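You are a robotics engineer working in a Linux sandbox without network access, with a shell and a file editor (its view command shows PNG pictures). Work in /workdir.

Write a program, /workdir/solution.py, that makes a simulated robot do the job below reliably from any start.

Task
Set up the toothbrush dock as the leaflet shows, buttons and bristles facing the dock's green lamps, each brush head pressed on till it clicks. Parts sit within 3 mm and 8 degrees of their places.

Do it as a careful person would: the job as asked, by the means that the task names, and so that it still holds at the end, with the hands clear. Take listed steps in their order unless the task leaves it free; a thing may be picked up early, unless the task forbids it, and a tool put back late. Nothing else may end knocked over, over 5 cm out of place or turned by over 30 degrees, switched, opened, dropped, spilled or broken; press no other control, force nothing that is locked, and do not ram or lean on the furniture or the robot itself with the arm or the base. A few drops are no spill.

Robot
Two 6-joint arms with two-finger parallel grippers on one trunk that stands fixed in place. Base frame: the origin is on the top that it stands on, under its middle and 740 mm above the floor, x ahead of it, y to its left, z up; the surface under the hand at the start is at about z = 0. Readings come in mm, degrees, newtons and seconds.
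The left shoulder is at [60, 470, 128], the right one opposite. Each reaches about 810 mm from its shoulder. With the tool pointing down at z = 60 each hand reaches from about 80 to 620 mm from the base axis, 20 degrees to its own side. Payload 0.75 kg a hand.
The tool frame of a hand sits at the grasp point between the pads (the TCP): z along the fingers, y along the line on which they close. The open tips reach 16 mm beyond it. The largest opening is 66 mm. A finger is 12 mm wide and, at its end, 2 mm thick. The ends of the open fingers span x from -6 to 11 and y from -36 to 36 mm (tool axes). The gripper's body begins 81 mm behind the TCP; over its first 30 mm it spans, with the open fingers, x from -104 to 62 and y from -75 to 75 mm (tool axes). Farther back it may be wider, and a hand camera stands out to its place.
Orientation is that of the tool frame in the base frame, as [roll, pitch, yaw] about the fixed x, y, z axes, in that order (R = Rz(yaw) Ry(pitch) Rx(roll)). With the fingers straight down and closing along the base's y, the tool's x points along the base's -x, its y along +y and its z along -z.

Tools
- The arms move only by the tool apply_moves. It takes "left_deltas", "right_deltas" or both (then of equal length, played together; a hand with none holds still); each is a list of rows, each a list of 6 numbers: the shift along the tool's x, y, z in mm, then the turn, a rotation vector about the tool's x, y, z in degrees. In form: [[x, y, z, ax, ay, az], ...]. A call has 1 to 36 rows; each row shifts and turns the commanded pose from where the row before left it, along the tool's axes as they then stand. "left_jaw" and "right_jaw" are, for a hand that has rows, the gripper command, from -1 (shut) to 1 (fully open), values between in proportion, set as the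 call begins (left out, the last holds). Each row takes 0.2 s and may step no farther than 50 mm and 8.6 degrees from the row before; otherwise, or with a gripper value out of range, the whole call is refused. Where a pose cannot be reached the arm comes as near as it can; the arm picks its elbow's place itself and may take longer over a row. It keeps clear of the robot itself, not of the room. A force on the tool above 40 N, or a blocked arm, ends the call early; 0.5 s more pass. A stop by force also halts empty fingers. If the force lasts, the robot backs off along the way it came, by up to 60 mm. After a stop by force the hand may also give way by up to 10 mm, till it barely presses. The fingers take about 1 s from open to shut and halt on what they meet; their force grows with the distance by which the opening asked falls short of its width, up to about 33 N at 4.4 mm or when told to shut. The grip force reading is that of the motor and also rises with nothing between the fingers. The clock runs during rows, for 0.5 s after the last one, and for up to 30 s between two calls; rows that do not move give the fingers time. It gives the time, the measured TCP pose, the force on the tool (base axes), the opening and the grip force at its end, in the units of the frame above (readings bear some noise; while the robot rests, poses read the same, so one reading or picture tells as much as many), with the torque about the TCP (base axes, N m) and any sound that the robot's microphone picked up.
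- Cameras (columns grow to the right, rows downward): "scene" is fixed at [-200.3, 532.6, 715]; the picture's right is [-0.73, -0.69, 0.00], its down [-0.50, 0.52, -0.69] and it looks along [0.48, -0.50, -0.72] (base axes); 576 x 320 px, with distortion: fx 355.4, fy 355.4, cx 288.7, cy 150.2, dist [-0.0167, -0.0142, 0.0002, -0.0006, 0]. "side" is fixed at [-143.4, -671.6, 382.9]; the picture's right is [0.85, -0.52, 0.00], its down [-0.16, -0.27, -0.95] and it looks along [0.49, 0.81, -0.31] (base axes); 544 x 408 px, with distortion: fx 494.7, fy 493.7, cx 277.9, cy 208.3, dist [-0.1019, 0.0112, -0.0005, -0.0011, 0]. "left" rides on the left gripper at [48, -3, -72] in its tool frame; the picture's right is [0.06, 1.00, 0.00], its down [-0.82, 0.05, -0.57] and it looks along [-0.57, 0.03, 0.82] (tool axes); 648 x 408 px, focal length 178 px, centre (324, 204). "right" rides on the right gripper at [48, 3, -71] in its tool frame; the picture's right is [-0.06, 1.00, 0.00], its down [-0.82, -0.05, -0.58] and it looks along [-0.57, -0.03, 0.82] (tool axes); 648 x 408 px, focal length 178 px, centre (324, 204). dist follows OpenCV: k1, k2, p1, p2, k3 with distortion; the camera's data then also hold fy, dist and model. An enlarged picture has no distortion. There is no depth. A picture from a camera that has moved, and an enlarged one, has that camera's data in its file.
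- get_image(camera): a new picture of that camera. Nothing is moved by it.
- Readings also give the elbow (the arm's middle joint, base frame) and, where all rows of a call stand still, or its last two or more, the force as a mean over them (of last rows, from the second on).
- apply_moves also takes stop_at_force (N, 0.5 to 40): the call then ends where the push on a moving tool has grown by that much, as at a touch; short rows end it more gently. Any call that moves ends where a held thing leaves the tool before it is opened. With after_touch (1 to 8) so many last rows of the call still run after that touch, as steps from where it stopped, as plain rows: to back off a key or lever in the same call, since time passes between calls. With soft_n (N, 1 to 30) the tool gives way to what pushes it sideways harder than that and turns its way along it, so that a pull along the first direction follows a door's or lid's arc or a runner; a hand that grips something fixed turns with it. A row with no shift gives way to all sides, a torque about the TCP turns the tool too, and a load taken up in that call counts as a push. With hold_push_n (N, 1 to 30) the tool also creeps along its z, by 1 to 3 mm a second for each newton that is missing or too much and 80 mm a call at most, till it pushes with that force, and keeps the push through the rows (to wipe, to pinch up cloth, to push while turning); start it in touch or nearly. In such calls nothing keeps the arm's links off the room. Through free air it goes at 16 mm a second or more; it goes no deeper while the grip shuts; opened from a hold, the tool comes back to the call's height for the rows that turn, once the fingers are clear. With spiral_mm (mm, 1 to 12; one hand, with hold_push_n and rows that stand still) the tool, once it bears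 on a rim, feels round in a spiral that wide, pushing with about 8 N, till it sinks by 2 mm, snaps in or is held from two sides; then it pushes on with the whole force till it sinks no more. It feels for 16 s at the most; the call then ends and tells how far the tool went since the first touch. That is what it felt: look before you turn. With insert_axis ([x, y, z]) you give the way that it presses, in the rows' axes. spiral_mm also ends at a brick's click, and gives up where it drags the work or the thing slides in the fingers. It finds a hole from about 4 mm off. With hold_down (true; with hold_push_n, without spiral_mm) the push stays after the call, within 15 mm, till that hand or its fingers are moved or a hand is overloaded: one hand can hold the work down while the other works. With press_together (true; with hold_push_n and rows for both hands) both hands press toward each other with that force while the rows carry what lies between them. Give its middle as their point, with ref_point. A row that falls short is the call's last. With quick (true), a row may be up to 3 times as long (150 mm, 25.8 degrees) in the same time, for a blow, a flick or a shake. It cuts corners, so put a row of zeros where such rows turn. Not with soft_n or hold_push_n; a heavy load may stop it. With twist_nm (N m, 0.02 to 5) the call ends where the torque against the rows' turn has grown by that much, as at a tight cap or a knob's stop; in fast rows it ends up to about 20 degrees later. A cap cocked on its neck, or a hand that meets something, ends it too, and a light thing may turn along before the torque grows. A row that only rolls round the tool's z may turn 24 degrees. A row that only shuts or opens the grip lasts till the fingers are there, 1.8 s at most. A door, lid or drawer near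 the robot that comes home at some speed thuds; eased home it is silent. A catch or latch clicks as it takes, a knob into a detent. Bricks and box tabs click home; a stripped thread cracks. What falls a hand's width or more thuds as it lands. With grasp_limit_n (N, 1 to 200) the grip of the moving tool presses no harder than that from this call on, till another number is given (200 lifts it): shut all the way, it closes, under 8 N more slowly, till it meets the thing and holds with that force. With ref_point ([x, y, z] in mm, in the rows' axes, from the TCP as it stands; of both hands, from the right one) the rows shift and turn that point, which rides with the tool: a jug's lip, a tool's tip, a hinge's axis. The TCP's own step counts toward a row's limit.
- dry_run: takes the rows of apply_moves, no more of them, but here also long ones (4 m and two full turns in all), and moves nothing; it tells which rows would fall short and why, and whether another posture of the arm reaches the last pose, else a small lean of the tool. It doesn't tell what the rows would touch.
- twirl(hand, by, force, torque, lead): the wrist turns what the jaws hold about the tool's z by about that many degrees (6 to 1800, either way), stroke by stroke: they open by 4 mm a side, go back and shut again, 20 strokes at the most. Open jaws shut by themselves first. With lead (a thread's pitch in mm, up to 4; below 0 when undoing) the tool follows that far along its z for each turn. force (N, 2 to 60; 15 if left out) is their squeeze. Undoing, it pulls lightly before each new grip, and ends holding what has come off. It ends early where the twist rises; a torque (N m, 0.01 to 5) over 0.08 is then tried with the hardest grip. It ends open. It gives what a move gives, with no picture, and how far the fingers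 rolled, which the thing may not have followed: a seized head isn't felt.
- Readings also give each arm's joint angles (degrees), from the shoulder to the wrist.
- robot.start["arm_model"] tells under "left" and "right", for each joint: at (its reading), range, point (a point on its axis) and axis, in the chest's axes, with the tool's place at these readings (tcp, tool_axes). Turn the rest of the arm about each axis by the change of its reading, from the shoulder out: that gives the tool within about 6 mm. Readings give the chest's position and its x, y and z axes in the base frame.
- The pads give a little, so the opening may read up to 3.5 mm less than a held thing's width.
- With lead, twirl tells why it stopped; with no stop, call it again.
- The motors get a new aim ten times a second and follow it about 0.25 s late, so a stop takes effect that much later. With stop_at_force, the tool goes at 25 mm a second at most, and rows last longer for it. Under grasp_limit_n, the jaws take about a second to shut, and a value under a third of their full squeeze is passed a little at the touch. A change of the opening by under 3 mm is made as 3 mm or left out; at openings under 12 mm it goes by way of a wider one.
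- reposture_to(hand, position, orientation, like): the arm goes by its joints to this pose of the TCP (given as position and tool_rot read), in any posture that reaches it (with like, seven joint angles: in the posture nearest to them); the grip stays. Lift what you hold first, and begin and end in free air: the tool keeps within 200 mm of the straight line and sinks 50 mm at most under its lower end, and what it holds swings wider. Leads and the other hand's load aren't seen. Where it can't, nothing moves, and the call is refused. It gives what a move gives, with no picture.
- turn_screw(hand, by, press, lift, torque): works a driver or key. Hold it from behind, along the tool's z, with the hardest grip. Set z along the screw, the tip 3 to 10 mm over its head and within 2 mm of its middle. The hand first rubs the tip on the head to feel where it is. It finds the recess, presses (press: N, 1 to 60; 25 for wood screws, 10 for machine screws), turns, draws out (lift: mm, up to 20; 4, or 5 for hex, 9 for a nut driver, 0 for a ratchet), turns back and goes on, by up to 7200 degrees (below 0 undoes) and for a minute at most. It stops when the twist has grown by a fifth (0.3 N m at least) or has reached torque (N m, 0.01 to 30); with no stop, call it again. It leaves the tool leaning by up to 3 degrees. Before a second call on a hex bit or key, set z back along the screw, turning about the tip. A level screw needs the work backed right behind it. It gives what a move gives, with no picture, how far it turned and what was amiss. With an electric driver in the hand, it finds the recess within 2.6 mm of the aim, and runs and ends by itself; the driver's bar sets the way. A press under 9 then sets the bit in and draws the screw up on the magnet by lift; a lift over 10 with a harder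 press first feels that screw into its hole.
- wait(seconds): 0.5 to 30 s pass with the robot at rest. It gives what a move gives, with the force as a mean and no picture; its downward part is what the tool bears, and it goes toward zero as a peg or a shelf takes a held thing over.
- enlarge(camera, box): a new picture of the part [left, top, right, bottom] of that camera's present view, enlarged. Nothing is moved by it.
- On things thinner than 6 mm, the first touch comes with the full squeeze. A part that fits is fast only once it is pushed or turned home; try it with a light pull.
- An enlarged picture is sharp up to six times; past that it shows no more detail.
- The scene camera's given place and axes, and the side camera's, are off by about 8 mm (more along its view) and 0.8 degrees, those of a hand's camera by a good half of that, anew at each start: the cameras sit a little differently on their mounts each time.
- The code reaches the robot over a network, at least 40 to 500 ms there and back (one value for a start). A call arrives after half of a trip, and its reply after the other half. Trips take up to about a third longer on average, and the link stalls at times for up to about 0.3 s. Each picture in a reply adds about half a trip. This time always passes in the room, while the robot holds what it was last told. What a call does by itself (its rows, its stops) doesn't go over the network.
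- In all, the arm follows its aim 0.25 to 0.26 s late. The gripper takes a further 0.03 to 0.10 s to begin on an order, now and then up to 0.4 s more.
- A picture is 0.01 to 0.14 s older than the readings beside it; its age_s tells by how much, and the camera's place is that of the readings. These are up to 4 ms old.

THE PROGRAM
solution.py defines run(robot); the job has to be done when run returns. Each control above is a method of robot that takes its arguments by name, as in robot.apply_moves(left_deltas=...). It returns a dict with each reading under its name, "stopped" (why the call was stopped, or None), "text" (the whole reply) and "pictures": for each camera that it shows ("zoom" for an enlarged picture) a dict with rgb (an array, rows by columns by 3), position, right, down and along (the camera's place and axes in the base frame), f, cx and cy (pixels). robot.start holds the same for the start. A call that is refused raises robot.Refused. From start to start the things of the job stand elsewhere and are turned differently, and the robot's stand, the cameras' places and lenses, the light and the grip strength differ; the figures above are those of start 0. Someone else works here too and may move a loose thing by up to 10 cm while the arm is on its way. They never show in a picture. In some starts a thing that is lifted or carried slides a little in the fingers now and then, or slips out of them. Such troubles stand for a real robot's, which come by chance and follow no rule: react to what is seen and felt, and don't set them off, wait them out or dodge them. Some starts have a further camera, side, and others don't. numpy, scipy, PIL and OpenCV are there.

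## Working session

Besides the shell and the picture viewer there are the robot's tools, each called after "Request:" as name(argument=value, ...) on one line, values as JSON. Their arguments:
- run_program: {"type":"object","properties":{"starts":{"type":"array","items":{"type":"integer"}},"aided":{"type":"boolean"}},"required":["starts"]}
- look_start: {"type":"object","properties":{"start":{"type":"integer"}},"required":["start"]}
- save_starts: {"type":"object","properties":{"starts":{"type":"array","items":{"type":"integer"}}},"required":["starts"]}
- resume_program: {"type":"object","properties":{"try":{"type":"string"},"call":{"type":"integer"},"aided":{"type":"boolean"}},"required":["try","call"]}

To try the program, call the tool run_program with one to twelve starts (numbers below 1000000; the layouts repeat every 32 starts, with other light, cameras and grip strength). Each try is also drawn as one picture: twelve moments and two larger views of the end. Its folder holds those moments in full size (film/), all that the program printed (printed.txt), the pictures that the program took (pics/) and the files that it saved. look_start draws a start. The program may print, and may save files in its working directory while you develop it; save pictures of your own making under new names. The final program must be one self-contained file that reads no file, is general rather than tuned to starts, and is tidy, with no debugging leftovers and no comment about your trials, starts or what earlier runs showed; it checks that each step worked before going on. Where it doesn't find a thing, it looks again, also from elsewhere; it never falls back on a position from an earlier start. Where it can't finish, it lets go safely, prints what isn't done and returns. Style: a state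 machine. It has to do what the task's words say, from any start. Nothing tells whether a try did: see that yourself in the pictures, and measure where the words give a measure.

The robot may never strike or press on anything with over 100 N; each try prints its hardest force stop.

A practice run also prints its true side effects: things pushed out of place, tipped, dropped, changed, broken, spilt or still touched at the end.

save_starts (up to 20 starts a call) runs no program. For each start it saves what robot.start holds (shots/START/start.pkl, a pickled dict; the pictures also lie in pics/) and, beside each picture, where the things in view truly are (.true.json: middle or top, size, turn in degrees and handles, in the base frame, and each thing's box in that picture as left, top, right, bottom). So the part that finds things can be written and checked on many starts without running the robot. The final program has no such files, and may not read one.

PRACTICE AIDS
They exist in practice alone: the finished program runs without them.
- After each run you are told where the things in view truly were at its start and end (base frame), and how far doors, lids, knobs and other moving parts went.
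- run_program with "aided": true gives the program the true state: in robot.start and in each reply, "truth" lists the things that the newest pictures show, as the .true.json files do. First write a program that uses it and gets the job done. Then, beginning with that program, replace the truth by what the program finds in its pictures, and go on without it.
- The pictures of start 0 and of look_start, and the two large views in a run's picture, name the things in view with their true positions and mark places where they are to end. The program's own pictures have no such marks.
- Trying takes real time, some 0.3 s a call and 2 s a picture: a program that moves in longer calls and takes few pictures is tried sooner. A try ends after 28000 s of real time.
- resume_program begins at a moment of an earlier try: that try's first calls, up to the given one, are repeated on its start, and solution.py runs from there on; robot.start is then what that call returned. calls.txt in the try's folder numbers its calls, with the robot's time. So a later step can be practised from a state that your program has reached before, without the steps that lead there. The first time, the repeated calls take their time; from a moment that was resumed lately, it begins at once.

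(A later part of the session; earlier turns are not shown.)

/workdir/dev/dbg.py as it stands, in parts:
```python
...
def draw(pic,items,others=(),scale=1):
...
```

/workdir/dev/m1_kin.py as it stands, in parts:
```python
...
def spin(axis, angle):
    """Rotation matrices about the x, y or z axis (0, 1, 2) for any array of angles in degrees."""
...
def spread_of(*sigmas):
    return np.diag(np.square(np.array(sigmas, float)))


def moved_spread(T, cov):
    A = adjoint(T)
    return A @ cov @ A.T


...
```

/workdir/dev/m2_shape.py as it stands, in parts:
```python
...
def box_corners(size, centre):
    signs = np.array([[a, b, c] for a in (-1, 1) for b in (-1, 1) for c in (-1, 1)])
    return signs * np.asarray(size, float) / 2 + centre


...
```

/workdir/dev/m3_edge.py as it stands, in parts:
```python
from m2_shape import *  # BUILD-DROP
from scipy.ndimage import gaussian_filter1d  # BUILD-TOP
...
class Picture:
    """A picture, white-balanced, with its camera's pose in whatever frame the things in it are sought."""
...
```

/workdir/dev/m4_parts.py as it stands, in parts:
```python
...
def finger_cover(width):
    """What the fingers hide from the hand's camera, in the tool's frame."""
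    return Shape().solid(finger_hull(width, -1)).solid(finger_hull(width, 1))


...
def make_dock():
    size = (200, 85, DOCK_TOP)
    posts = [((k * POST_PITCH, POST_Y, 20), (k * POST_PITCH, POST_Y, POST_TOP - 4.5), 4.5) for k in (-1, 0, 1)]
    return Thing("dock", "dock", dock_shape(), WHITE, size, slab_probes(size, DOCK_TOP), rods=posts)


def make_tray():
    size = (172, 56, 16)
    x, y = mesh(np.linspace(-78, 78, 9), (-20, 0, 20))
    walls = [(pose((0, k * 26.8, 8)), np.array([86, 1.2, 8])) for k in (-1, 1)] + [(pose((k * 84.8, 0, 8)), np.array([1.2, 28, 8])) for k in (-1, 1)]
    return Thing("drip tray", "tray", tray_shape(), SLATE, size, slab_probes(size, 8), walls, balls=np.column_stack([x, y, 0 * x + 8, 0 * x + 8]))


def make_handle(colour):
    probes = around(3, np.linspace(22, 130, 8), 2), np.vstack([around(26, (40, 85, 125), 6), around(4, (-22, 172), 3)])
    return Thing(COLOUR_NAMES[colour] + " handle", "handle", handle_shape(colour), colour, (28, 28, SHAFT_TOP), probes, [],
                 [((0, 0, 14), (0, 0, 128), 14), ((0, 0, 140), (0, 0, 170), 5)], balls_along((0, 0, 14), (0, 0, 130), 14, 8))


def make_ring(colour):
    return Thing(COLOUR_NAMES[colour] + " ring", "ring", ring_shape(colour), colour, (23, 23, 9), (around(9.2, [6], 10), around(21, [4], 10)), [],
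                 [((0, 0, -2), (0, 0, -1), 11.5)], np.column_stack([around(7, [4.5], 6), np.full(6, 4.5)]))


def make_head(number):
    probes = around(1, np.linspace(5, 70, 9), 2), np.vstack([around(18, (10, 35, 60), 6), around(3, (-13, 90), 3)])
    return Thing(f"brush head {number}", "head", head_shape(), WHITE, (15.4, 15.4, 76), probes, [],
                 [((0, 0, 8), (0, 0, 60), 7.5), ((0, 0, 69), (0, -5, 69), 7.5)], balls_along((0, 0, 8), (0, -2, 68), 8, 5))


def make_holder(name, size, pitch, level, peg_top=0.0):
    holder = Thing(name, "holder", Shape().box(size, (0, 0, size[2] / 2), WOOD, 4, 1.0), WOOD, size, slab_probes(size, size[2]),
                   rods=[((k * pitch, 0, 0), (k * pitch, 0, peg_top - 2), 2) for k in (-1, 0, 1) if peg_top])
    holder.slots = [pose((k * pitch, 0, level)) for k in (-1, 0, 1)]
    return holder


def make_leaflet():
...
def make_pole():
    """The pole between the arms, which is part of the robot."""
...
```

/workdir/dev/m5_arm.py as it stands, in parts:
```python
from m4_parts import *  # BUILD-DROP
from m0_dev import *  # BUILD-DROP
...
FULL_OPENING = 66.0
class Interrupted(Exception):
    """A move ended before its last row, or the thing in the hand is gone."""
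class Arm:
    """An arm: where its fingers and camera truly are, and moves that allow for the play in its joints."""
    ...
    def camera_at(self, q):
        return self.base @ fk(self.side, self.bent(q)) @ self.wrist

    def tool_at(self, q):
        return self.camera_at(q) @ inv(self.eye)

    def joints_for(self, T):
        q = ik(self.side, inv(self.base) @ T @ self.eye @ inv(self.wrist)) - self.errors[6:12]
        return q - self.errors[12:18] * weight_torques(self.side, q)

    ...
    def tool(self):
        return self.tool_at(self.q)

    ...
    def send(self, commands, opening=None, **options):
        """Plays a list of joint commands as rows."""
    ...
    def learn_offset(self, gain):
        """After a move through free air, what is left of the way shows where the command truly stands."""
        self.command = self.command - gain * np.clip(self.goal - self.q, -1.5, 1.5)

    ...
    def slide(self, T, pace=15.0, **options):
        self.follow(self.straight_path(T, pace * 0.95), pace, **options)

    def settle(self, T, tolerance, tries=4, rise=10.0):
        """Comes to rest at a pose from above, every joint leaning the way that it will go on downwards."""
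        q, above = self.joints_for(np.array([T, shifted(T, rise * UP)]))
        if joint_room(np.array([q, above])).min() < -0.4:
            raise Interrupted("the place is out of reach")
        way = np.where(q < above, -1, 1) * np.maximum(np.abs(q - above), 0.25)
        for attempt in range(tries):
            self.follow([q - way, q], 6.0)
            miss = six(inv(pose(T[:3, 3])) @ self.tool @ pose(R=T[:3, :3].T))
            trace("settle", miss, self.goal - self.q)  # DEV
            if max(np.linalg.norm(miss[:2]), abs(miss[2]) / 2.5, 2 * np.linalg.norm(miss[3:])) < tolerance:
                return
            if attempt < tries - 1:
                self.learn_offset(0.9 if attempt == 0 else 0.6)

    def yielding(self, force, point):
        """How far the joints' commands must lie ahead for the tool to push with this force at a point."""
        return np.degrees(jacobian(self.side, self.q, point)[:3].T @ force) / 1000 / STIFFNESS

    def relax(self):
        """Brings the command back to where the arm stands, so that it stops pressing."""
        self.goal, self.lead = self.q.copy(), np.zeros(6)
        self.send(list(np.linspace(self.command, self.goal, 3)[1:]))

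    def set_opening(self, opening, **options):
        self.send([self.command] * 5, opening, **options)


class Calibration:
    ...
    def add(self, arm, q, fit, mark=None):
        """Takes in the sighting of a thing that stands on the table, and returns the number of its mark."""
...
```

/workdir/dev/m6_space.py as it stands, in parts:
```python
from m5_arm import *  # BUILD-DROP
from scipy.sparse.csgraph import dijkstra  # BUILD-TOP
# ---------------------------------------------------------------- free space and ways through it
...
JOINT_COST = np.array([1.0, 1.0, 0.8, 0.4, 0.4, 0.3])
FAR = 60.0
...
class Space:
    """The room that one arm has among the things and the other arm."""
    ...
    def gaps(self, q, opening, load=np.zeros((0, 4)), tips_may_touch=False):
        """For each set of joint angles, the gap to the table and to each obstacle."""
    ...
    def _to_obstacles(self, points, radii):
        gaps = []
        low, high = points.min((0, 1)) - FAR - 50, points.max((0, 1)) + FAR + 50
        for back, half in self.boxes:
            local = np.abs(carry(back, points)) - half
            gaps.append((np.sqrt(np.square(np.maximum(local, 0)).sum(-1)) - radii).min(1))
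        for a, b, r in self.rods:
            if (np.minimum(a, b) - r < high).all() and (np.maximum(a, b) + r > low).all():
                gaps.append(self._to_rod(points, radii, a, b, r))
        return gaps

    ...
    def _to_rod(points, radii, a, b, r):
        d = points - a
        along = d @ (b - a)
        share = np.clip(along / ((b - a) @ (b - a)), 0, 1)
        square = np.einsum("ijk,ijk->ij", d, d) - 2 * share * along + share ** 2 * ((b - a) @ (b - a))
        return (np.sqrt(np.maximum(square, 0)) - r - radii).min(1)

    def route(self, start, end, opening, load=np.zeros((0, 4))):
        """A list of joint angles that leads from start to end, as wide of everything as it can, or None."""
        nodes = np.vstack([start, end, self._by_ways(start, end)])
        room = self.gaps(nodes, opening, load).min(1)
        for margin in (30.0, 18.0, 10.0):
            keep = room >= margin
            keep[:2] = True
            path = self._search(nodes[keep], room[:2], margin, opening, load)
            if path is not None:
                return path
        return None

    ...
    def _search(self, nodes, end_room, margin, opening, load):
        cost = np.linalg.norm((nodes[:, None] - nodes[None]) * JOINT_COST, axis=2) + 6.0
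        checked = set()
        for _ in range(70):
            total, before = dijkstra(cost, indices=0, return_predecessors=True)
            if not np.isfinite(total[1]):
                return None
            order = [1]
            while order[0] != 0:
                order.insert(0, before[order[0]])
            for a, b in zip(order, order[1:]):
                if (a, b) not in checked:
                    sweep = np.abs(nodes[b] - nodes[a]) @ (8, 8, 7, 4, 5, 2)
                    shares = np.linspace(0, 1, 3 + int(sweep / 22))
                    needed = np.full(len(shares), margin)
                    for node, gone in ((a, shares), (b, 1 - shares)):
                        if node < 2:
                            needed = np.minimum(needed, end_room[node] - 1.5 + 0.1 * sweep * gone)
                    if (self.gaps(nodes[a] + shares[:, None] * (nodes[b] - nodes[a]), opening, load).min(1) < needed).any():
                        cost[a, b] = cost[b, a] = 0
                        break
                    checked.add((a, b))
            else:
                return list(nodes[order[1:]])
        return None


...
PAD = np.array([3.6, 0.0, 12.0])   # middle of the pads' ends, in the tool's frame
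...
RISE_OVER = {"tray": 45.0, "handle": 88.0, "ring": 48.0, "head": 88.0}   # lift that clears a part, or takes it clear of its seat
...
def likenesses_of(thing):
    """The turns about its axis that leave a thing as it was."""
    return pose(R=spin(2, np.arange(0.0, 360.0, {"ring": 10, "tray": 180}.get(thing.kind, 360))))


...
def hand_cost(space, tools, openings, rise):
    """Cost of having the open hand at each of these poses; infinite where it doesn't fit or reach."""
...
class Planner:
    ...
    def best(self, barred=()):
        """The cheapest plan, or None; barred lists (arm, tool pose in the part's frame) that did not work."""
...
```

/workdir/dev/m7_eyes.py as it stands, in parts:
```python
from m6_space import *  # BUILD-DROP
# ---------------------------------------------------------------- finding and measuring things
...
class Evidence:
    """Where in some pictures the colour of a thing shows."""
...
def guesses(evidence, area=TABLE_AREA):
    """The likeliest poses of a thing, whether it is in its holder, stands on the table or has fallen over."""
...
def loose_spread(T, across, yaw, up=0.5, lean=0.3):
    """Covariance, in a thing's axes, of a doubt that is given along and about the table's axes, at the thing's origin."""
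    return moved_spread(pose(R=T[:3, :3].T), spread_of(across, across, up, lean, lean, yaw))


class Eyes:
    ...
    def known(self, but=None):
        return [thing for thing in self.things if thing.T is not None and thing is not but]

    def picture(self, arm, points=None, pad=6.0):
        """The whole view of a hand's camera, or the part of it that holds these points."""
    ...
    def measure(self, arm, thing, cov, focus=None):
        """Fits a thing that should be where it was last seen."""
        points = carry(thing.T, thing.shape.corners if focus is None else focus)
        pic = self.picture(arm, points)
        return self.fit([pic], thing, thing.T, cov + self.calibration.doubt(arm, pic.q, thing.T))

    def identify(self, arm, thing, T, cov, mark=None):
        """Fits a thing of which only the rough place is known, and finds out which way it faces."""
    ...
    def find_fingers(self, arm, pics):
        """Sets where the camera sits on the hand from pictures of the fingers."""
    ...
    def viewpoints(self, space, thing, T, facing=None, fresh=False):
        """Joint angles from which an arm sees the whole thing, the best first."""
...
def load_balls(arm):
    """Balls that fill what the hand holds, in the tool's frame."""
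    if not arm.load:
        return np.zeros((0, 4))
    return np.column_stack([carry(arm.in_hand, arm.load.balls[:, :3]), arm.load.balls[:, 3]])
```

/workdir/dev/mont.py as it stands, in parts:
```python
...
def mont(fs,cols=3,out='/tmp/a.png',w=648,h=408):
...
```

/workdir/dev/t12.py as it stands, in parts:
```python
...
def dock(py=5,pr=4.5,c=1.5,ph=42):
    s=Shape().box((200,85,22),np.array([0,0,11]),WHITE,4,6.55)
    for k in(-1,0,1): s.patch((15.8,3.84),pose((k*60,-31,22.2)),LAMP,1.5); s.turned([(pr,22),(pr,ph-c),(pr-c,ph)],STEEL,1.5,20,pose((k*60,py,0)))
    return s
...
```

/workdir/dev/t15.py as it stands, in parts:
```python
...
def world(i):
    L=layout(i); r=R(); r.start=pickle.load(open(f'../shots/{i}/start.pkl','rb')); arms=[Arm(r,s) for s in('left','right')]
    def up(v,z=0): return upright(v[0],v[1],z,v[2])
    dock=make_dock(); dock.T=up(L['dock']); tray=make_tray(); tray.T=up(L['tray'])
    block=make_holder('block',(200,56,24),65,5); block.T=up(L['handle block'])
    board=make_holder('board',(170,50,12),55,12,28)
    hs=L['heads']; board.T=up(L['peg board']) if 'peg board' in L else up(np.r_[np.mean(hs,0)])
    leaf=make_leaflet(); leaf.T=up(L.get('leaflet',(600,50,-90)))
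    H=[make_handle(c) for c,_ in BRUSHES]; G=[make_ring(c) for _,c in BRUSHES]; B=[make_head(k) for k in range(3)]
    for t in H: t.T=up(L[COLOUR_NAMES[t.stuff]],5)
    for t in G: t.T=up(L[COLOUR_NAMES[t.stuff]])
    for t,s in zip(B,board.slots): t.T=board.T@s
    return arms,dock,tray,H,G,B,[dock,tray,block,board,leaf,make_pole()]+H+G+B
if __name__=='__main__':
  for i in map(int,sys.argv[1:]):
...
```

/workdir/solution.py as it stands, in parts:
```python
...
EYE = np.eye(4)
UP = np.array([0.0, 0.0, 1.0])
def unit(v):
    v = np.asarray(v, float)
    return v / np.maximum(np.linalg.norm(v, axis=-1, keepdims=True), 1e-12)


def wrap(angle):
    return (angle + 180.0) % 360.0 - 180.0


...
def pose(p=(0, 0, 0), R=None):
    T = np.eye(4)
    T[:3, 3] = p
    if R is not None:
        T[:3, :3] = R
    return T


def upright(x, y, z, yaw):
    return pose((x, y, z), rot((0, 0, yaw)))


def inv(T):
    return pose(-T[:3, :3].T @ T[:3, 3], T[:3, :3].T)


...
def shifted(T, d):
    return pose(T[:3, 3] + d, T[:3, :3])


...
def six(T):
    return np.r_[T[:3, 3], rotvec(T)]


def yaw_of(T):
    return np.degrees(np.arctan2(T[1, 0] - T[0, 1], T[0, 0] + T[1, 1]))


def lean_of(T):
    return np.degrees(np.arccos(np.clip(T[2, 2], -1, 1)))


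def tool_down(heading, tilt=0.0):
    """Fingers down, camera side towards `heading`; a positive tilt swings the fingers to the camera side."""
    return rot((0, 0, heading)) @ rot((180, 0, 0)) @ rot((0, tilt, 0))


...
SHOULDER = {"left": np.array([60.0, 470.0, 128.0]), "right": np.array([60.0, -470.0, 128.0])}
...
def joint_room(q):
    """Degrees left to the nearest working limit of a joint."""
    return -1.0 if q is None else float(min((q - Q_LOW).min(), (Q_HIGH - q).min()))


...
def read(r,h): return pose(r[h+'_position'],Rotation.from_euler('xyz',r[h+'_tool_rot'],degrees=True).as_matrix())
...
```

```bash
cd /workdir/dev; python3 - <<'E'
s=open('m6_space.py').read()
s=s.replace('''            if (np.minimum(a, b) - r < high).all() and (np.maximum(a, b) + r > low).all():
                gaps.append(self._to_rod(points, radii, a, b, r))
''','''            near = (np.minimum(a, b) - r < high).all() and (np.maximum(a, b) + r > low).all()
            gaps.append(self._to_rod(points, radii, a, b, r) if near else np.full(len(points), FAR))
''')
s=s.replace('''        room = self.gaps(nodes, opening, load).min(1)
        for margin in (30.0, 18.0, 10.0):
            keep = room >= margin
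''','''        room = self.gaps(nodes, opening, load)
        for margin in (30.0, 18.0, 10.0):
            keep = room.min(1) >= margin
''')
s=s.replace('''                    needed = np.full(len(shares), margin)
                    for node, gone in ((a, shares), (b, 1 - shares)):
                        if node < 2:
                            needed = np.minimum(needed, end_room[node] - 1.5 + 0.1 * sweep * gone)
                    if (self.gaps(nodes[a] + shares[:, None] * (nodes[b] - nodes[a]), opening, load).min(1) < needed).any():
''','''                    needed = margin
                    for node, gone in ((a, shares), (b, 1 - shares)):
                        if node < 2:
                            needed = np.minimum(needed, end_room[node] - 2.5 + 0.06 * sweep * gone[:, None])
                    if (self.gaps(nodes[a] + shares[:, None] * (nodes[b] - nodes[a]), opening, load) < needed).any():
''')
open('m6_space.py','w').write(s)
E
cat > m8_job.py <<'E'
from m7_eyes import *  # BUILD-DROP
from enum import Enum  # BUILD-TOP
# ---------------------------------------------------------------- the job, as a state machine

State = Enum("State", "RAISE_HANDS SURVEY CHOOSE PICK CARRY SET_DOWN ALIGN INSERT PRESS RELEASE CHECK RECOVER VERIFY LET_GO PARK DONE")

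# places to look at the table from, for the left hand: x, y, z, heading, tilt; a list for each attempt
LOOKOUTS = (((250, 260, 315, 180, 30), (290, 230, 320, 180, 0), (310, 230, 320, 180, -24)),
            ((200, 130, 300, 150, 20), (330, 400, 320, 90, -15), (330, 140, 310, -150, -15)),
            ((180, 330, 310, -120, 10), (260, 110, 300, 100, 0), (350, 330, 320, 180, -12)))
PARKING = (250, 470, 300, 180, 0)
ENTRY = {"tray": POST_TOP - DOCK_TOP, "handle": POST_TOP - DOCK_TOP - TRAY_FLOOR, "ring": COLLAR_TOP - SHOULDER_TOP, "head": SHAFT_TOP - COLLAR_TOP}
CARRY_RISE = 48.0
HANDLE_TOP = box_corners((36, 36, 70), (0, 0, 140))
MOST_FAILURES = 7


class Lost(Exception):
    """A thing isn't where it was last seen."""


class Step:
    """A part and its seat on the thing beneath it."""

    def __init__(self, part, base, offset, needs):
        self.part, self.base, self.offset, self.needs = part, base, pose(offset), needs
        self.done, self.failures, self.barred = False, 0, []

    @property
    def seat(self):
        return self.base.T @ self.offset

    def error(self):
        """How far the part is from its seat: aside and above in mm, turned and leaning in degrees."""
        off = inv(self.seat) @ self.part.T
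        turn = np.abs(wrap(yaw_of(off) - np.array([yaw_of(T) for T in likenesses_of(self.part)]))).min()
        return np.linalg.norm(off[:2, 3]), off[2, 3], turn * (self.part.kind != "ring"), lean_of(off)


class Job:
    def __init__(self, robot):
        self.robot = robot
        self.arms = [Arm(robot, side) for side in ("left", "right")]
        self.dock, self.leaflet, tray = make_dock(), make_leaflet(), make_tray()
        block, board = make_holder("handle block", (200, 56, 24), 65, 5), make_holder("peg board", (170, 50, 12), 55, 12, 28)
        layers = [[Step(tray, self.dock, (0, POST_Y, DOCK_TOP), [])], [], [], []]
        for number, k in enumerate((1, 0, 2)):
            handle, ring, head = make_handle(BRUSHES[k][0]), make_ring(BRUSHES[k][1]), make_head(number + 1)
            handle.holder, head.holder = block, board
            layers[1].append(Step(handle, self.dock, ((k - 1) * POST_PITCH, POST_Y, DOCK_TOP + TRAY_FLOOR), layers[0]))
            layers[2].append(Step(ring, handle, (0, 0, SHOULDER_TOP), layers[1][-1:]))
            layers[3].append(Step(head, handle, (0, 0, COLLAR_TOP), layers[2][-1:]))
        self.steps = sum(layers, [])
        self.things = [make_pole(), self.dock, self.leaflet, block, board] + [step.part for step in self.steps]
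        self.eyes = Eyes(robot, self.arms, self.things)
        self.step, self.plan, self.goal_turn = None, None, EYE
        self.searching, self.parked = True, set()
        self.mishaps = 0

    def run(self):
        state = State.RAISE_HANDS
        while state is not State.DONE:
            trace_state(self, state)  # DEV
            try:
                state = getattr(self, state.name.lower())()
            except Lost as lost:
                trace("LOST", lost.args[0].name)  # DEV
                self.forget(lost.args[0])
                state = self.after_mishap(state)
            except (Interrupted, self.robot.Refused) as trouble:
                trace("INTERRUPTED", trouble)  # DEV
                state = self.after_mishap(state)
        left = [step.part.name for step in self.steps if not step.done]
        print("Not in place: " + ", ".join(left) if left else "The dock is set up.")

    def after_mishap(self, state):
        self.mishaps += 1
        if self.step:
            self.step.failures += 1
        if state in (State.LET_GO, State.PARK):
            return State.PARK if state is State.LET_GO else State.DONE
        return State.RECOVER if self.mishaps < 25 else State.LET_GO

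    # ------------------------------------------------------------ moving about

    def other(self, arm):
        return self.arms[1 - self.arms.index(arm)]

    def placed(self, but=None):
        return [(thing, thing.T) for thing in self.eyes.known(but)]

    def space(self, arm):
        """The arm's room; while things are being sought, it keeps above all that they might fill."""
        placed, floor = self.placed(but=arm.load), 0.0
        if self.searching and not arm.load:
            floor = max([thing.size[2] + 30 for thing in self.things if thing.T is None and thing is not self.leaflet], default=0.0)
            if self.leaflet.T is None:
                placed.append((self.leaflet, upright(520, 200, 0, -90)))
                placed.append((self.leaflet, upright(520, -200, 0, -90)))
        return Space(arm, self.other(arm), placed, floor)

    def lookout(self, arm, place):
        x, y, z, heading, tilt = place
        side = np.sign(SHOULDER[arm.side][1])
        return arm.joints_for(pose((x, side * y, z), tool_down(side * heading, tilt)))

    def go(self, arm, q, opening=None):
        """Travels to these joint angles, with the other arm parked."""
        if joint_room(q) < -0.4:
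            raise Interrupted("the place is out of reach")
        self.make_room(arm)
        self.travel(arm, q, opening)

    def make_room(self, arm):
        other = self.other(arm)
        if other not in self.parked:
            self.travel(other, self.lookout(other, PARKING))
            self.parked.add(other)

    def travel(self, arm, q, opening=None):
        route = self.space(arm).route(arm.goal, q, max(arm.opening, opening or 0), load_balls(arm))
        if route is None:
            raise Interrupted("there is no free way")
        self.parked.discard(arm)
        arm.travel(route, 24.0 if arm.load else 36.0, opening=opening)

    @staticmethod
    def rise(arm, height, pace=15.0):
        """Goes straight up, as far as the arm reaches."""
        path = arm.joints_for(shifted(arm.tool_at(arm.goal), np.outer(np.linspace(0, height, 2 + int(height / pace))[1:], UP)))
        path = path[np.cumprod(joint_room(path) > min(joint_room(arm.goal), 0) - 0.3) > 0]
        if height > 1 and len(path):
            arm.travel(path, 1.1 * pace)

    # ------------------------------------------------------------ finding things

    def forget(self, thing):
        """Marks a thing as not found, with what it stood in and what stood on it."""
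        if thing.rests_on is thing.holder is not None:
            thing = thing.holder
        thing.T = thing.mark = thing.rests_on = None
        for other in self.things:
            if other.rests_on is thing and thing is not self.dock:
                other.rests_on = None
                self.forget(other)
        for step in self.steps:
            step.done = step.done and step.part is not thing
            if step.done and thing is self.dock:
                step.part.T = None

    def look_around(self, attempt):
        views = []
        for arm in self.arms:
            for place in LOOKOUTS[attempt] if not arm.load else ():
                q = self.lookout(arm, place)
                if joint_room(q) > 0 and self.space(arm).gaps(q[None], FULL_OPENING).min() > 12:
                    self.go(arm, q, FULL_OPENING)
                    views.append(self.eyes.picture(arm))
        return views

    def evidence(self, thing, views):
        for pic in views:
            pic.camera = pic.arm.camera_at(pic.q)
        flat = ("holder", "dock", "tray") if thing.kind == "ring" else ("holder",)
        return Evidence(views, thing, [other for other in self.eyes.known(but=thing) if other.kind not in flat])

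    def visit(self, arm, thing, T, facing=None, fresh=False):
        """Takes the arm's camera to where it sees a thing well."""
        self.make_room(arm)
        for q in self.eyes.viewpoints(self.space(arm), thing, T, facing, fresh)[:4]:
            if self.space(arm).route(arm.goal, q, arm.opening, load_balls(arm)) is not None:
                self.travel(arm, q)
                return True
        return False

    def arms_near(self, T):
        """The arms with empty hands, the nearer first."""
        return sorted((arm for arm in self.arms if not arm.load), key=lambda arm: np.linalg.norm(T[:3, 3] - SHOULDER[arm.side]))

    def inspect(self, thing, T, arms):
        """Looks closely at where a thing is guessed to be, and takes it as found if its outline fits."""
        standing, misses = lean_of(T) < 40, 0
        cov = loose_spread(T, 9, 4) if thing.kind == "leaflet" else loose_spread(T, 4, 4, *((0.5, 0.4) if standing else (2, 3)))
        towards_robot = unit(-T[:3, 3] * (1, 1, 0))
        for attempt in range(5):
            arm = arms[attempt // 3 % len(arms)]
            facing = spin(2, 120.0 * attempt) @ towards_robot if thing.kind == "handle" and standing else None
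            fit, pic, faced = self.eyes.identify(arm, thing, T, cov) if self.visit(arm, thing, T, facing, attempt > 0) else (None, None, False)
            if fit and (faced or not standing):
                thing.T = fit.T
                if thing.kind in ("dock", "tray", "holder"):
                    thing.mark = self.eyes.calibration.add(arm, pic.q, fit)
                    self.update_marks()
                return True
            misses += fit is None
            if misses == 2:
                break
        return False

    def update_marks(self):
        for thing in self.things:
            if thing.mark is not None:
                thing.T = self.eyes.calibration.marks[thing.mark]

    def sight(self, arm, thing):
        """One more view of a found thing, from a new posture, for the calibration."""
        if self.visit(arm, thing, thing.T, fresh=True):
            fit, pic, _ = self.eyes.identify(arm, thing, thing.T, loose_spread(thing.T, 0.5, 0.2), thing.mark)
            if fit and abs(wrap(yaw_of(fit.T) - yaw_of(thing.T))) < 25:
                self.eyes.calibration.add(arm, pic.q, fit, thing.mark)
                self.update_marks()
                return True
        return False

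    def find_dock_first(self, views):
        """Finds the dock before the arms are calibrated, when each picture has to stand by itself."""
        found = [(score, T, pic.arm) for pic in views for score, T in guesses(self.evidence(self.dock, [pic]))]
        for score, T, arm in sorted(found, key=lambda guess: -guess[0])[:5]:
            if self.inspect(self.dock, T, [arm]):
                for calibrated in (arm, self.other(arm)):
                    for _ in range(7):
                        if sum(seen[0] is calibrated for seen in self.eyes.calibration.sightings) < 4:
                            self.sight(calibrated, self.dock)
                return

    def find(self, thing, views):
        for score, T in guesses(self.evidence(thing, views)):
            trace("guess", thing.name, score, six(T))  # DEV
            if self.inspect(thing, T, self.arms_near(T)):
                holder = thing.holder
                if holder and holder.T is not None and np.linalg.norm((holder.T @ np.array(holder.slots) - thing.T)[:, :3, 3], axis=1).min() < 6:
                    thing.rests_on = holder
                return

    def remeasure(self, arm, thing, cov, focus=None):
        """Checks that a thing is where it was, and takes its place as this camera now sees it."""
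        fit = self.eyes.measure(arm, thing, cov, focus) or self.eyes.measure(arm, thing, 6 * cov, focus)
        if fit is None:
            raise Lost(thing)
        thing.T, thing.mark = fit.T, None

    def see_load(self, arm, sure):
        """Measures how the part sits in the fingers, where it may have slid."""
        part = arm.load
        pad = pose(carry(inv(arm.in_hand), PAD), inv(arm.in_hand)[:3, :3])
        pic = self.eyes.picture(arm, carry(arm.tool @ arm.in_hand, part.shape.corners), 10.0)
        for scale in (0.4, 2.5) if sure else (1.0, 2.5):
            cov = scale ** 2 * moved_spread(pad, spread_of(1.5, 0.6, 1.5, 1.0, 2.0, 2.0))
            fit = self.eyes.fit([pic], part, part.T, cov)
            if fit:
                part.T, arm.in_hand = fit.T, inv(arm.tool_at(pic.q)) @ fit.T
                return
        raise Interrupted("the part doesn't show in the fingers")

    # ------------------------------------------------------------ states

    def raise_hands(self):
        for arm in self.arms:
            self.rise(arm, 310 - arm.tool[2, 3], 25.0)
        for arm in self.arms:
            arm.travel([self.lookout(arm, PARKING)], 36.0)
            self.parked.add(arm)
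        for arm in self.arms:
            for place in LOOKOUTS[0]:
                self.go(arm, self.lookout(arm, place), FULL_OPENING)
                self.eyes.picture(arm)
                pics = []
                for opening in (FULL_OPENING, 24.0):
                    arm.set_opening(opening)
                    pics.append(self.eyes.picture(arm, carry(arm.tool, box_corners((14, opening + 24, 26), (3, 0, 4))), 12.0))
                if self.eyes.find_fingers(arm, pics):
                    break
        return State.SURVEY

    def survey(self):
        self.searching = True
        for attempt in range(len(LOOKOUTS)):
            views = self.look_around(attempt)
            if not self.eyes.calibration.sightings:
                self.find_dock_first(views)
            if not self.eyes.calibration.sightings:
                continue
            for thing in self.things:
                if thing.T is None:
                    self.find(thing, views)
                for step in self.steps if thing is self.dock and thing.T is not None else ():
                    step.part.T = step.seat if step.done and step.part.T is None else step.part.T
            if len(self.eyes.known()) == len(self.things):
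                break
        self.searching = False
        trace_survey(self)  # DEV
        if self.dock.T is None:
            return State.LET_GO
        return State.CARRY if any(arm.load for arm in self.arms) else State.CHOOSE

    def choose(self):
        """Takes the next step that is open and can be done, and plans the part's next move."""
        for step in self.steps:
            if not step.done and step.failures < MOST_FAILURES and step.part.T is not None and all(need.done for need in step.needs):
                self.step = step
                self.plan = Planner(self.arms, self.placed(but=step.part), step.part, step.seat).best(step.barred)
                if self.plan:
                    trace_plan(self)  # DEV
                    return State.PICK
                step.failures = MOST_FAILURES
        self.step = self.plan = None
        return State.VERIFY

    def pick(self):
        part, plan, arm = self.step.part, self.plan, self.plan.arm
        self.step.barred.append((arm, plan.tool))
        self.go(arm, arm.joints_for(shifted(part.T @ plan.tool, RISE_OVER[part.kind] * UP)), plan.opening)
        self.remeasure(arm, part, loose_spread(part.T, 2.5, 3, 0.5, 0.6))
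        if not np.isfinite(hand_cost(Space(arm, None, self.placed()), (part.T @ plan.tool)[None], np.array([plan.opening]), 20.0)[0]):
            raise Interrupted("the grasp no longer fits")
        arm.slide(shifted(part.T @ plan.tool, 10 * UP))
        arm.learn_offset(0.5)
        for _ in range(3):
            arm.settle(part.T @ plan.tool, 0.8)
            self.remeasure(arm, part, loose_spread(part.T, 1.0, 1.5, 0.5, 0.4))
            off = six(inv(part.T @ plan.tool) @ arm.tool)
            trace("grasp off", off)  # DEV
            if np.abs(off[:3] / (1.5, 1.0, 1.8)).max() < 1:
                break
        arm.set_opening(0.0)
        trace("grip", arm.opening, plan.width)  # DEV
        if not max(plan.width - 5, 0.3) < arm.opening < plan.width + 2.5:
            raise Interrupted("the fingers did not close on the part")
        in_hand = inv(arm.tool) @ part.T
        in_hand[1, 3] -= carry(in_hand, carry(plan.tool, PAD))[1]
        arm.load, arm.in_hand, arm.held_width = part, in_hand, arm.opening
        part.rests_on = part.mark = None
        self.rise(arm, CARRY_RISE, 10.0)
        self.see_load(arm, sure=False)
        self.step.barred.pop()
        return State.CARRY

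    def goal(self):
        """Where the part in the hand is to go."""
        return (self.step.seat if self.plan.spot is None else self.plan.spot) @ self.goal_turn

    def aim(self, height):
        """The tool's pose with the part so high over its goal."""
        return self.goal() @ pose(height * UP) @ inv(self.plan.arm.in_hand)

    def height(self):
        """How high the part is over its goal."""
        return (inv(self.goal()) @ self.plan.arm.tool @ self.plan.arm.in_hand)[2, 3]

    def carry(self):
        arm, part = self.plan.arm, self.step.part
        self.goal_turn, turns = EYE, likenesses_of(part)
        tools = self.goal() @ turns @ inv(arm.in_hand)
        space = Space(arm, None, self.placed(but=part) + [(part, self.goal())])
        cost = hand_cost(space, tools, np.full(len(tools), self.plan.opening), CARRY_RISE)
        cost += np.nan_to_num(np.linalg.norm((arm.joints_for(tools) - arm.goal) * JOINT_COST, axis=1)) / 150
        if not np.isfinite(cost).any():
            raise Interrupted("the part can't be placed as it is held")
        self.goal_turn = turns[cost.argmin()]
        self.go(arm, arm.joints_for(self.aim(CARRY_RISE)))
        return State.ALIGN if self.plan.spot is None else State.SET_DOWN

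    def set_down(self):
        arm = self.plan.arm
        self.see_load(arm, sure=False)
        arm.slide(self.aim(16.0))
        arm.learn_offset(0.5)
        arm.settle(self.aim(6.0), 1.0)
        for depth in (-3.0, -6.0, -9.0):
            arm.slide(self.aim(depth), 5.0)
            trace("set down", depth, self.height(), arm.force)  # DEV
            if self.height() > depth + 2.0:
                return State.RELEASE
        raise Interrupted("the part did not meet the table")

    def see_base(self, arm):
        base = self.step.base
        if base is self.dock:
            self.remeasure(arm, base, loose_spread(base.T, 1.0, 0.5))
        else:
            self.remeasure(arm, base, loose_spread(base.T, 0.7, 1.0, 0.5, 0.5), HANDLE_TOP)

    def align(self):
        arm, part = self.plan.arm, self.step.part
        height = ENTRY[part.kind] + 4.0
        for attempt in range(5):
            self.see_load(arm, sure=attempt > 0)
            self.see_base(arm)
            off = six(inv(self.goal() @ pose(height * UP)) @ part.T)
            trace("align", attempt, off)  # DEV
            if attempt and np.linalg.norm(off[:2]) < 0.3 + 0.1 * attempt and abs(off[2]) < 2 and np.abs(off[3:]).max() < 0.6 + 0.1 * attempt:
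                return State.INSERT
            if off[2] > 12:
                arm.slide(self.aim(height + 10))
                arm.learn_offset(0.5)
            arm.settle(self.aim(height), 0.3)
        return State.INSERT

    def insert(self):
        arm, part = self.plan.arm, self.step.part
        for height in (ENTRY[part.kind] - 7.0, 4.0 if part.kind == "head" else -2.5):
            arm.slide(self.aim(height), 4.0)
            trace("insert", height, self.height(), arm.force, arm.goal - arm.q)  # DEV
            if self.height() > max(height + 3.5, 1.8):
                raise Interrupted("the part does not go on")
        return State.PRESS if part.kind == "head" else State.RELEASE

    def press(self):
        arm = self.plan.arm
        arm.heard = ""
        for force in (6.0, 12.0, 18.0, 24.0, 30.0):
            push = arm.yielding(-force * self.goal()[:3, 2], self.goal()[:3, 3])
            arm.send(list(np.linspace(arm.command, arm.joints_for(self.aim(0.0)) + arm.lead + push, 4)[1:]))
            trace("press", force, six(inv(self.goal()) @ arm.tool @ arm.in_hand), arm.force, arm.heard)  # DEV
            if "click" in arm.heard:
                return State.RELEASE
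        raise Interrupted("the head did not click")

    def release(self):
        arm, part = self.plan.arm, self.step.part
        arm.relax()
        part.T, arm.load = arm.tool @ arm.in_hand, None
        part.rests_on = self.step.base if self.plan.spot is None else None
        arm.set_opening(self.plan.opening)
        self.rise(arm, RISE_OVER[part.kind], 12.0)
        return State.CHECK

    def check(self):
        arm, step = self.plan.arm, self.step
        self.remeasure(arm, step.part, loose_spread(step.part.T, 1.0, 2.0, 1.0, 0.8))
        if self.plan.spot is None:
            aside, above, turn, lean = step.error()
            trace("check", step.part.name, np.array(step.error()))  # DEV
            step.done = aside < 2.5 and above < 2.5 and turn < 5 and lean < 4
            step.failures += not step.done
        return State.CHOOSE

    def recover(self):
        """Gets the hands clear after a mishap, and goes on from what is left."""
        for arm in self.arms:
            if arm in self.parked:
                continue
            arm.relax()
            if arm.load and arm.opening < arm.held_width - max(1.5, 0.35 * arm.held_width):
                self.forget(arm.load)
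                arm.load = None
            if not arm.load and self.plan and arm is self.plan.arm:
                arm.set_opening(self.plan.opening)
            self.rise(arm, min(CARRY_RISE if arm.load else 90.0, 310 - arm.tool[2, 3]), 12.0)
        if self.step and self.step.failures >= MOST_FAILURES and self.plan.arm.load:
            return State.LET_GO
        if len(self.eyes.known()) < len(self.things):
            return State.SURVEY
        return State.CARRY if any(arm.load for arm in self.arms) else State.CHOOSE

    def verify(self):
        return State.PARK

    def let_go(self):
        return State.PARK

    def park(self):
        for arm in self.arms:
            self.make_room(arm)
        return State.DONE


def run(robot):
    Job(robot).run()
E
cat > dev_trace.py <<'E'
import pickle, time, os
np.set_printoptions(precision=2, suppress=True, linewidth=220)
_LOG = open('log.txt', 'w'); _T0 = time.time(); _N = {'fit': 0, 'call': 0, 't': 0, 'truth': {}}
def trace(*a):
    print(f"[{_N['call']} t{_N['t']:.0f}]", *[round(x, 2) if isinstance(x, float) else x for x in a], file=_LOG, flush=True)
def trace_move(arm, reply, rows):
    trace('   mv', arm.side[0], rows, arm.tool[:3, 3].round(), 'err', arm.goal - arm.q, 'F', arm.force.round(), 'w', arm.opening, reply['stopped'] or '',
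          ' | '.join(l for l in reply['text'].splitlines() if not l.startswith(('t:', 'left_', 'right_', 'chest', 'left joints', 'right joints'))))
def trace_fit(pics, thing, T, cov, others, fit, starts):
    _N['fit'] += 1; n = _N['fit']; pic = pics[0]
    trace(' fit', n, thing.name, pic.arm.side[0], f'share {fit.share:.2f} n {fit.count} miss {fit.miss:.2f} f {pic.f:.0f}', 'moved', six(inv(T) @ fit.T))
    os.makedirs('fits', exist_ok=True)
    pickle.dump(dict(pics=[dict(png=cv2.imencode('.png', p.raw.astype(np.uint8))[1], gain=(p.rgb.sum((0, 1)) / p.raw.sum((0, 1))), f=p.f, centre=p.centre, camera=p.camera) for p in pics],
                     name=thing.name, T=T, cov=cov, fit=fit.T, share=fit.share, starts=np.array(starts), opening=pic.opening, tool=pic.arm.tool_at(pic.q),
                     others=[(t.name, t.T) for t in _N['job'].eyes.known(thing) if any(s is t.shape for s, _ in others)]), open(f'fits/{n}.pkl', 'wb'))
def trace_state(job, state):
    _N['job'] = job
    trace('STATE', state.name, job.step.part.name if job.step else '', f'real {time.time() - _T0:.0f} cpu {time.process_time():.0f}')
    pickle.dump(dict(state=state.name, errors=[a.errors for a in job.arms], eye=[a.eye for a in job.arms], things={t.name: t.T for t in job.things}), open(f"state_{_N['call']}.pkl", 'wb')) if state.name == 'CHOOSE' else None
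def trace_plan(job):
    p = job.plan; T = job.step.part.T @ p.tool
    trace('PLAN', job.step.part.name, p.arm.side, f'cost {p.cost:.1f} lean {180 - lean_of(T):.0f}', 'q', p.arm.joints_for(T).round(), 'spot', None if p.spot is None else six(p.spot).round())
def trace_survey(job):
    for t in job.things[1:]:
        if t.T is None: trace('  survey', t.name, None); continue
        c = carry(t.T, t.middle); tr = [x for x in _N['truth'].values() if all(w in x['name'] for w in t.name.split()[:2])]
        tr = min(tr, key=lambda x: np.linalg.norm(x['centre'] - c)) if tr else None
        trace('  survey', t.name, t.T[:3, 3].round(1), round(yaw_of(t.T), 1), round(lean_of(t.T), 1), *(('off', (c - tr['centre'])[:2].round(1), round(wrap(yaw_of(t.T) - tr['yaw']), 1)) if tr else ()))
    for a in job.arms: trace('  errors', a.errors)
    for arm, q, seen, w, mark in job.eyes.calibration.sightings: trace('  resid', arm.side[0], mark, q.round(), six(inv(job.eyes.calibration.marks[mark]) @ arm.camera_at(q) @ seen))
class _Spy:
    def __init__(s, robot): s._r = robot; s.start = robot.start; s.Refused = robot.Refused; s._see(robot.start)
    def _see(s, r):
        _N['t'] = r.get('t', _N['t'])
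        for x in r.get('truth') or []: _N['truth'][x['name'] + (str(x['centre']) if 'head' in x['name'] else '')] = x
    def __getattr__(s, k):
        def call(**a):
            _N['call'] += 1; r = getattr(s._r, k)(**a); s._see(r); return r
        return call
E
cat > build.py <<'E'
import sys,re
final='final' in sys.argv; extra=[a for a in sys.argv[1:] if a.endswith('.py')]
mods=['m1_kin','m2_shape','m3_edge','m4_parts','m5_arm','m6_space','m7_eyes','m8_job']
top,body=[],[]
for m in mods:
    for l in open(f'/workdir/dev/{m}.py').read().rstrip().split('\n')+['','']:
        if l.endswith('# BUILD-DROP') or (final and l.endswith('# DEV')): continue
        if l.endswith('# BUILD-TOP'): top.append(l.replace('  # BUILD-TOP','')); continue
        body.append(l)
top=sorted(set(top),key=lambda l:('scipy' in l,'enum' not in l,l))
head=open('/workdir/dev/head.txt').read()
src=head+'\n'.join(top)+'\n\n'+'\n'.join(body).rstrip()+'\n'
if not final:
    src=src.replace('    Job(robot).run()','    Job(_Spy(robot)).run()')+'\n'+open('/workdir/dev/dev_trace.py').read()
    for e in extra: src+='\n'+open('/workdir/dev/'+e).read()
else: src=src.replace(' as trouble:',':')
compile(src,'solution.py','exec'); open('/workdir/solution.py','w').write(src); print(len(src.splitlines()),'lines')
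E
cat > head.txt <<'E'
"""Sets up the toothbrush dock: drip tray, handles, name rings, brush heads."""
E
cat > x1.py <<'E'
def _stop(self): return State.PARK
Job.choose=_stop
E
cat > vf.py <<'E'
import sys,pickle,glob
from dbg import *
from m7_eyes import *
def things():
    L=[make_pole(),make_dock(),make_leaflet(),make_tray(),make_holder("handle block",(200,56,24),65,5),make_holder("peg board",(170,50,12),55,12,28)]
    L+=[make_handle(c) for c,_ in BRUSHES]+[make_ring(c) for _,c in BRUSHES]+[make_head(k) for k in(1,2,3)]
    return {t.name:t for t in L}
TH=things()
def load(run,n):
    d=pickle.load(open(glob.glob(f'/workdir/runs/{run}*')[0]+f'/fits/{n}.pkl','rb')); pics=[]
    for p in d['pics']:
        q=Picture.__new__(Picture); q.raw=cv2.imdecode(p['png'],1).astype(np.float32); q.rgb=q.raw*p['gain'].astype(np.float32); q.f,q.centre,q.camera=p['f'],p['centre'],p['camera']; q.size=np.array(q.raw.shape[1::-1]); q.arm=None; pics.append(q)
    d['pics']=pics; d['thing']=TH[d['name']]; d['occ']=[(TH[k].shape,T) for k,T in d['others']]+[(finger_cover(d['opening']),d['tool'])]
    return d
if __name__=='__main__':
    run=sys.argv[1]; ims=[]
    for a in sys.argv[2:]:
        d=load(run,a.rstrip('pr'))
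        for p in d['pics']:
            im=draw(p,[] if a.endswith('r') else [(d['thing'].shape,d['T'] if a.endswith('p') else d['fit'])],d['occ'])
            cv2.putText(im,f"{a} {d['name']} {d['share']:.2f}",(20,20),0,.6,(255,255,0),2); ims.append(im)
    c=min(len(ims),3) if len(ims)!=4 else 2; w=648 if len(ims)<=4 else 520
    mont(ims,c,w=w,h=w*408//648)
E
python3 build.py x1.py
```

```text
1900 lines
```

Request:
run_program(starts=[0], aided=true)

```text
start 0: the program ran to its end; ended at 270 s after 127 calls; force stops 0; side effects: none; picture: runs/013_start0/film.png
truly, at the start (base frame, mm): toothbrush dock middle [295.0, 64.0, 21.0], turned -103.0 degrees; drip tray middle [89.0, 240.0, 8.0], turned 147.0 degrees; pink toothbrush handle middle [293.0, 256.0, 93.0], turned -81.0 degrees; yellow name ring middle [64.0, -146.0, 5.0], turned 52.0 degrees; black toothbrush handle middle [305.0, 386.0, 93.0], turned -117.0 degrees; green name ring middle [212.0, -292.0, 5.0], turned 86.0 degrees; teal toothbrush handle middle [299.0, 321.0, 93.0], turned -87.0 degrees; orange name ring middle [105.0, -25.0, 5.0], turned -150.0 degrees; brush head middle [309.0, -103.0, 50.0], turned -120.0 degrees; brush head middle [282.0, -151.0, 50.0], turned -120.0 degrees; brush head middle [255.0, -199.0, 50.0], turned -120.0 degrees; leaflet middle [530.0, -45.0, 133.0], turned -76.0 degrees; peg board middle [284.0, -152.0, 14.0], turned -120.0 degrees; handle block middle [299.0, 321.0, 12.0], turned -95.0 degrees
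truly, at the end (base frame, mm): toothbrush dock middle [295.0, 64.0, 21.0], turned -103.0 degrees; drip tray middle [89.0, 240.0, 8.0], turned 147.0 degrees; pink toothbrush handle middle [293.0, 256.0, 93.0], turned -81.0 degrees; yellow name ring middle [64.0, -146.0, 5.0], turned 52.0 degrees; black toothbrush handle middle [305.0, 386.0, 93.0], turned -117.0 degrees; green name ring middle [212.0, -292.0, 5.0], turned 86.0 degrees; teal toothbrush handle middle [299.0, 321.0, 93.0], turned -87.0 degrees; orange name ring middle [105.0, -25.0, 5.0], turned -150.0 degrees; brush head middle [309.0, -103.0, 50.0], turned -120.0 degrees; brush head middle [282.0, -151.0, 50.0], turned -120.0 degrees; brush head middle [255.0, -199.0, 50.0], turned -120.0 degrees; handle block middle [299.0, 321.0, 12.0], turned -95.0 degrees; peg board middle [284.0, -152.0, 14.0], turned -120.0 degrees
Not in place: drip tray, black handle, pink handle, teal handle, green ring, yellow ring, orange ring, brush head 1, brush head 2, brush head 3
```

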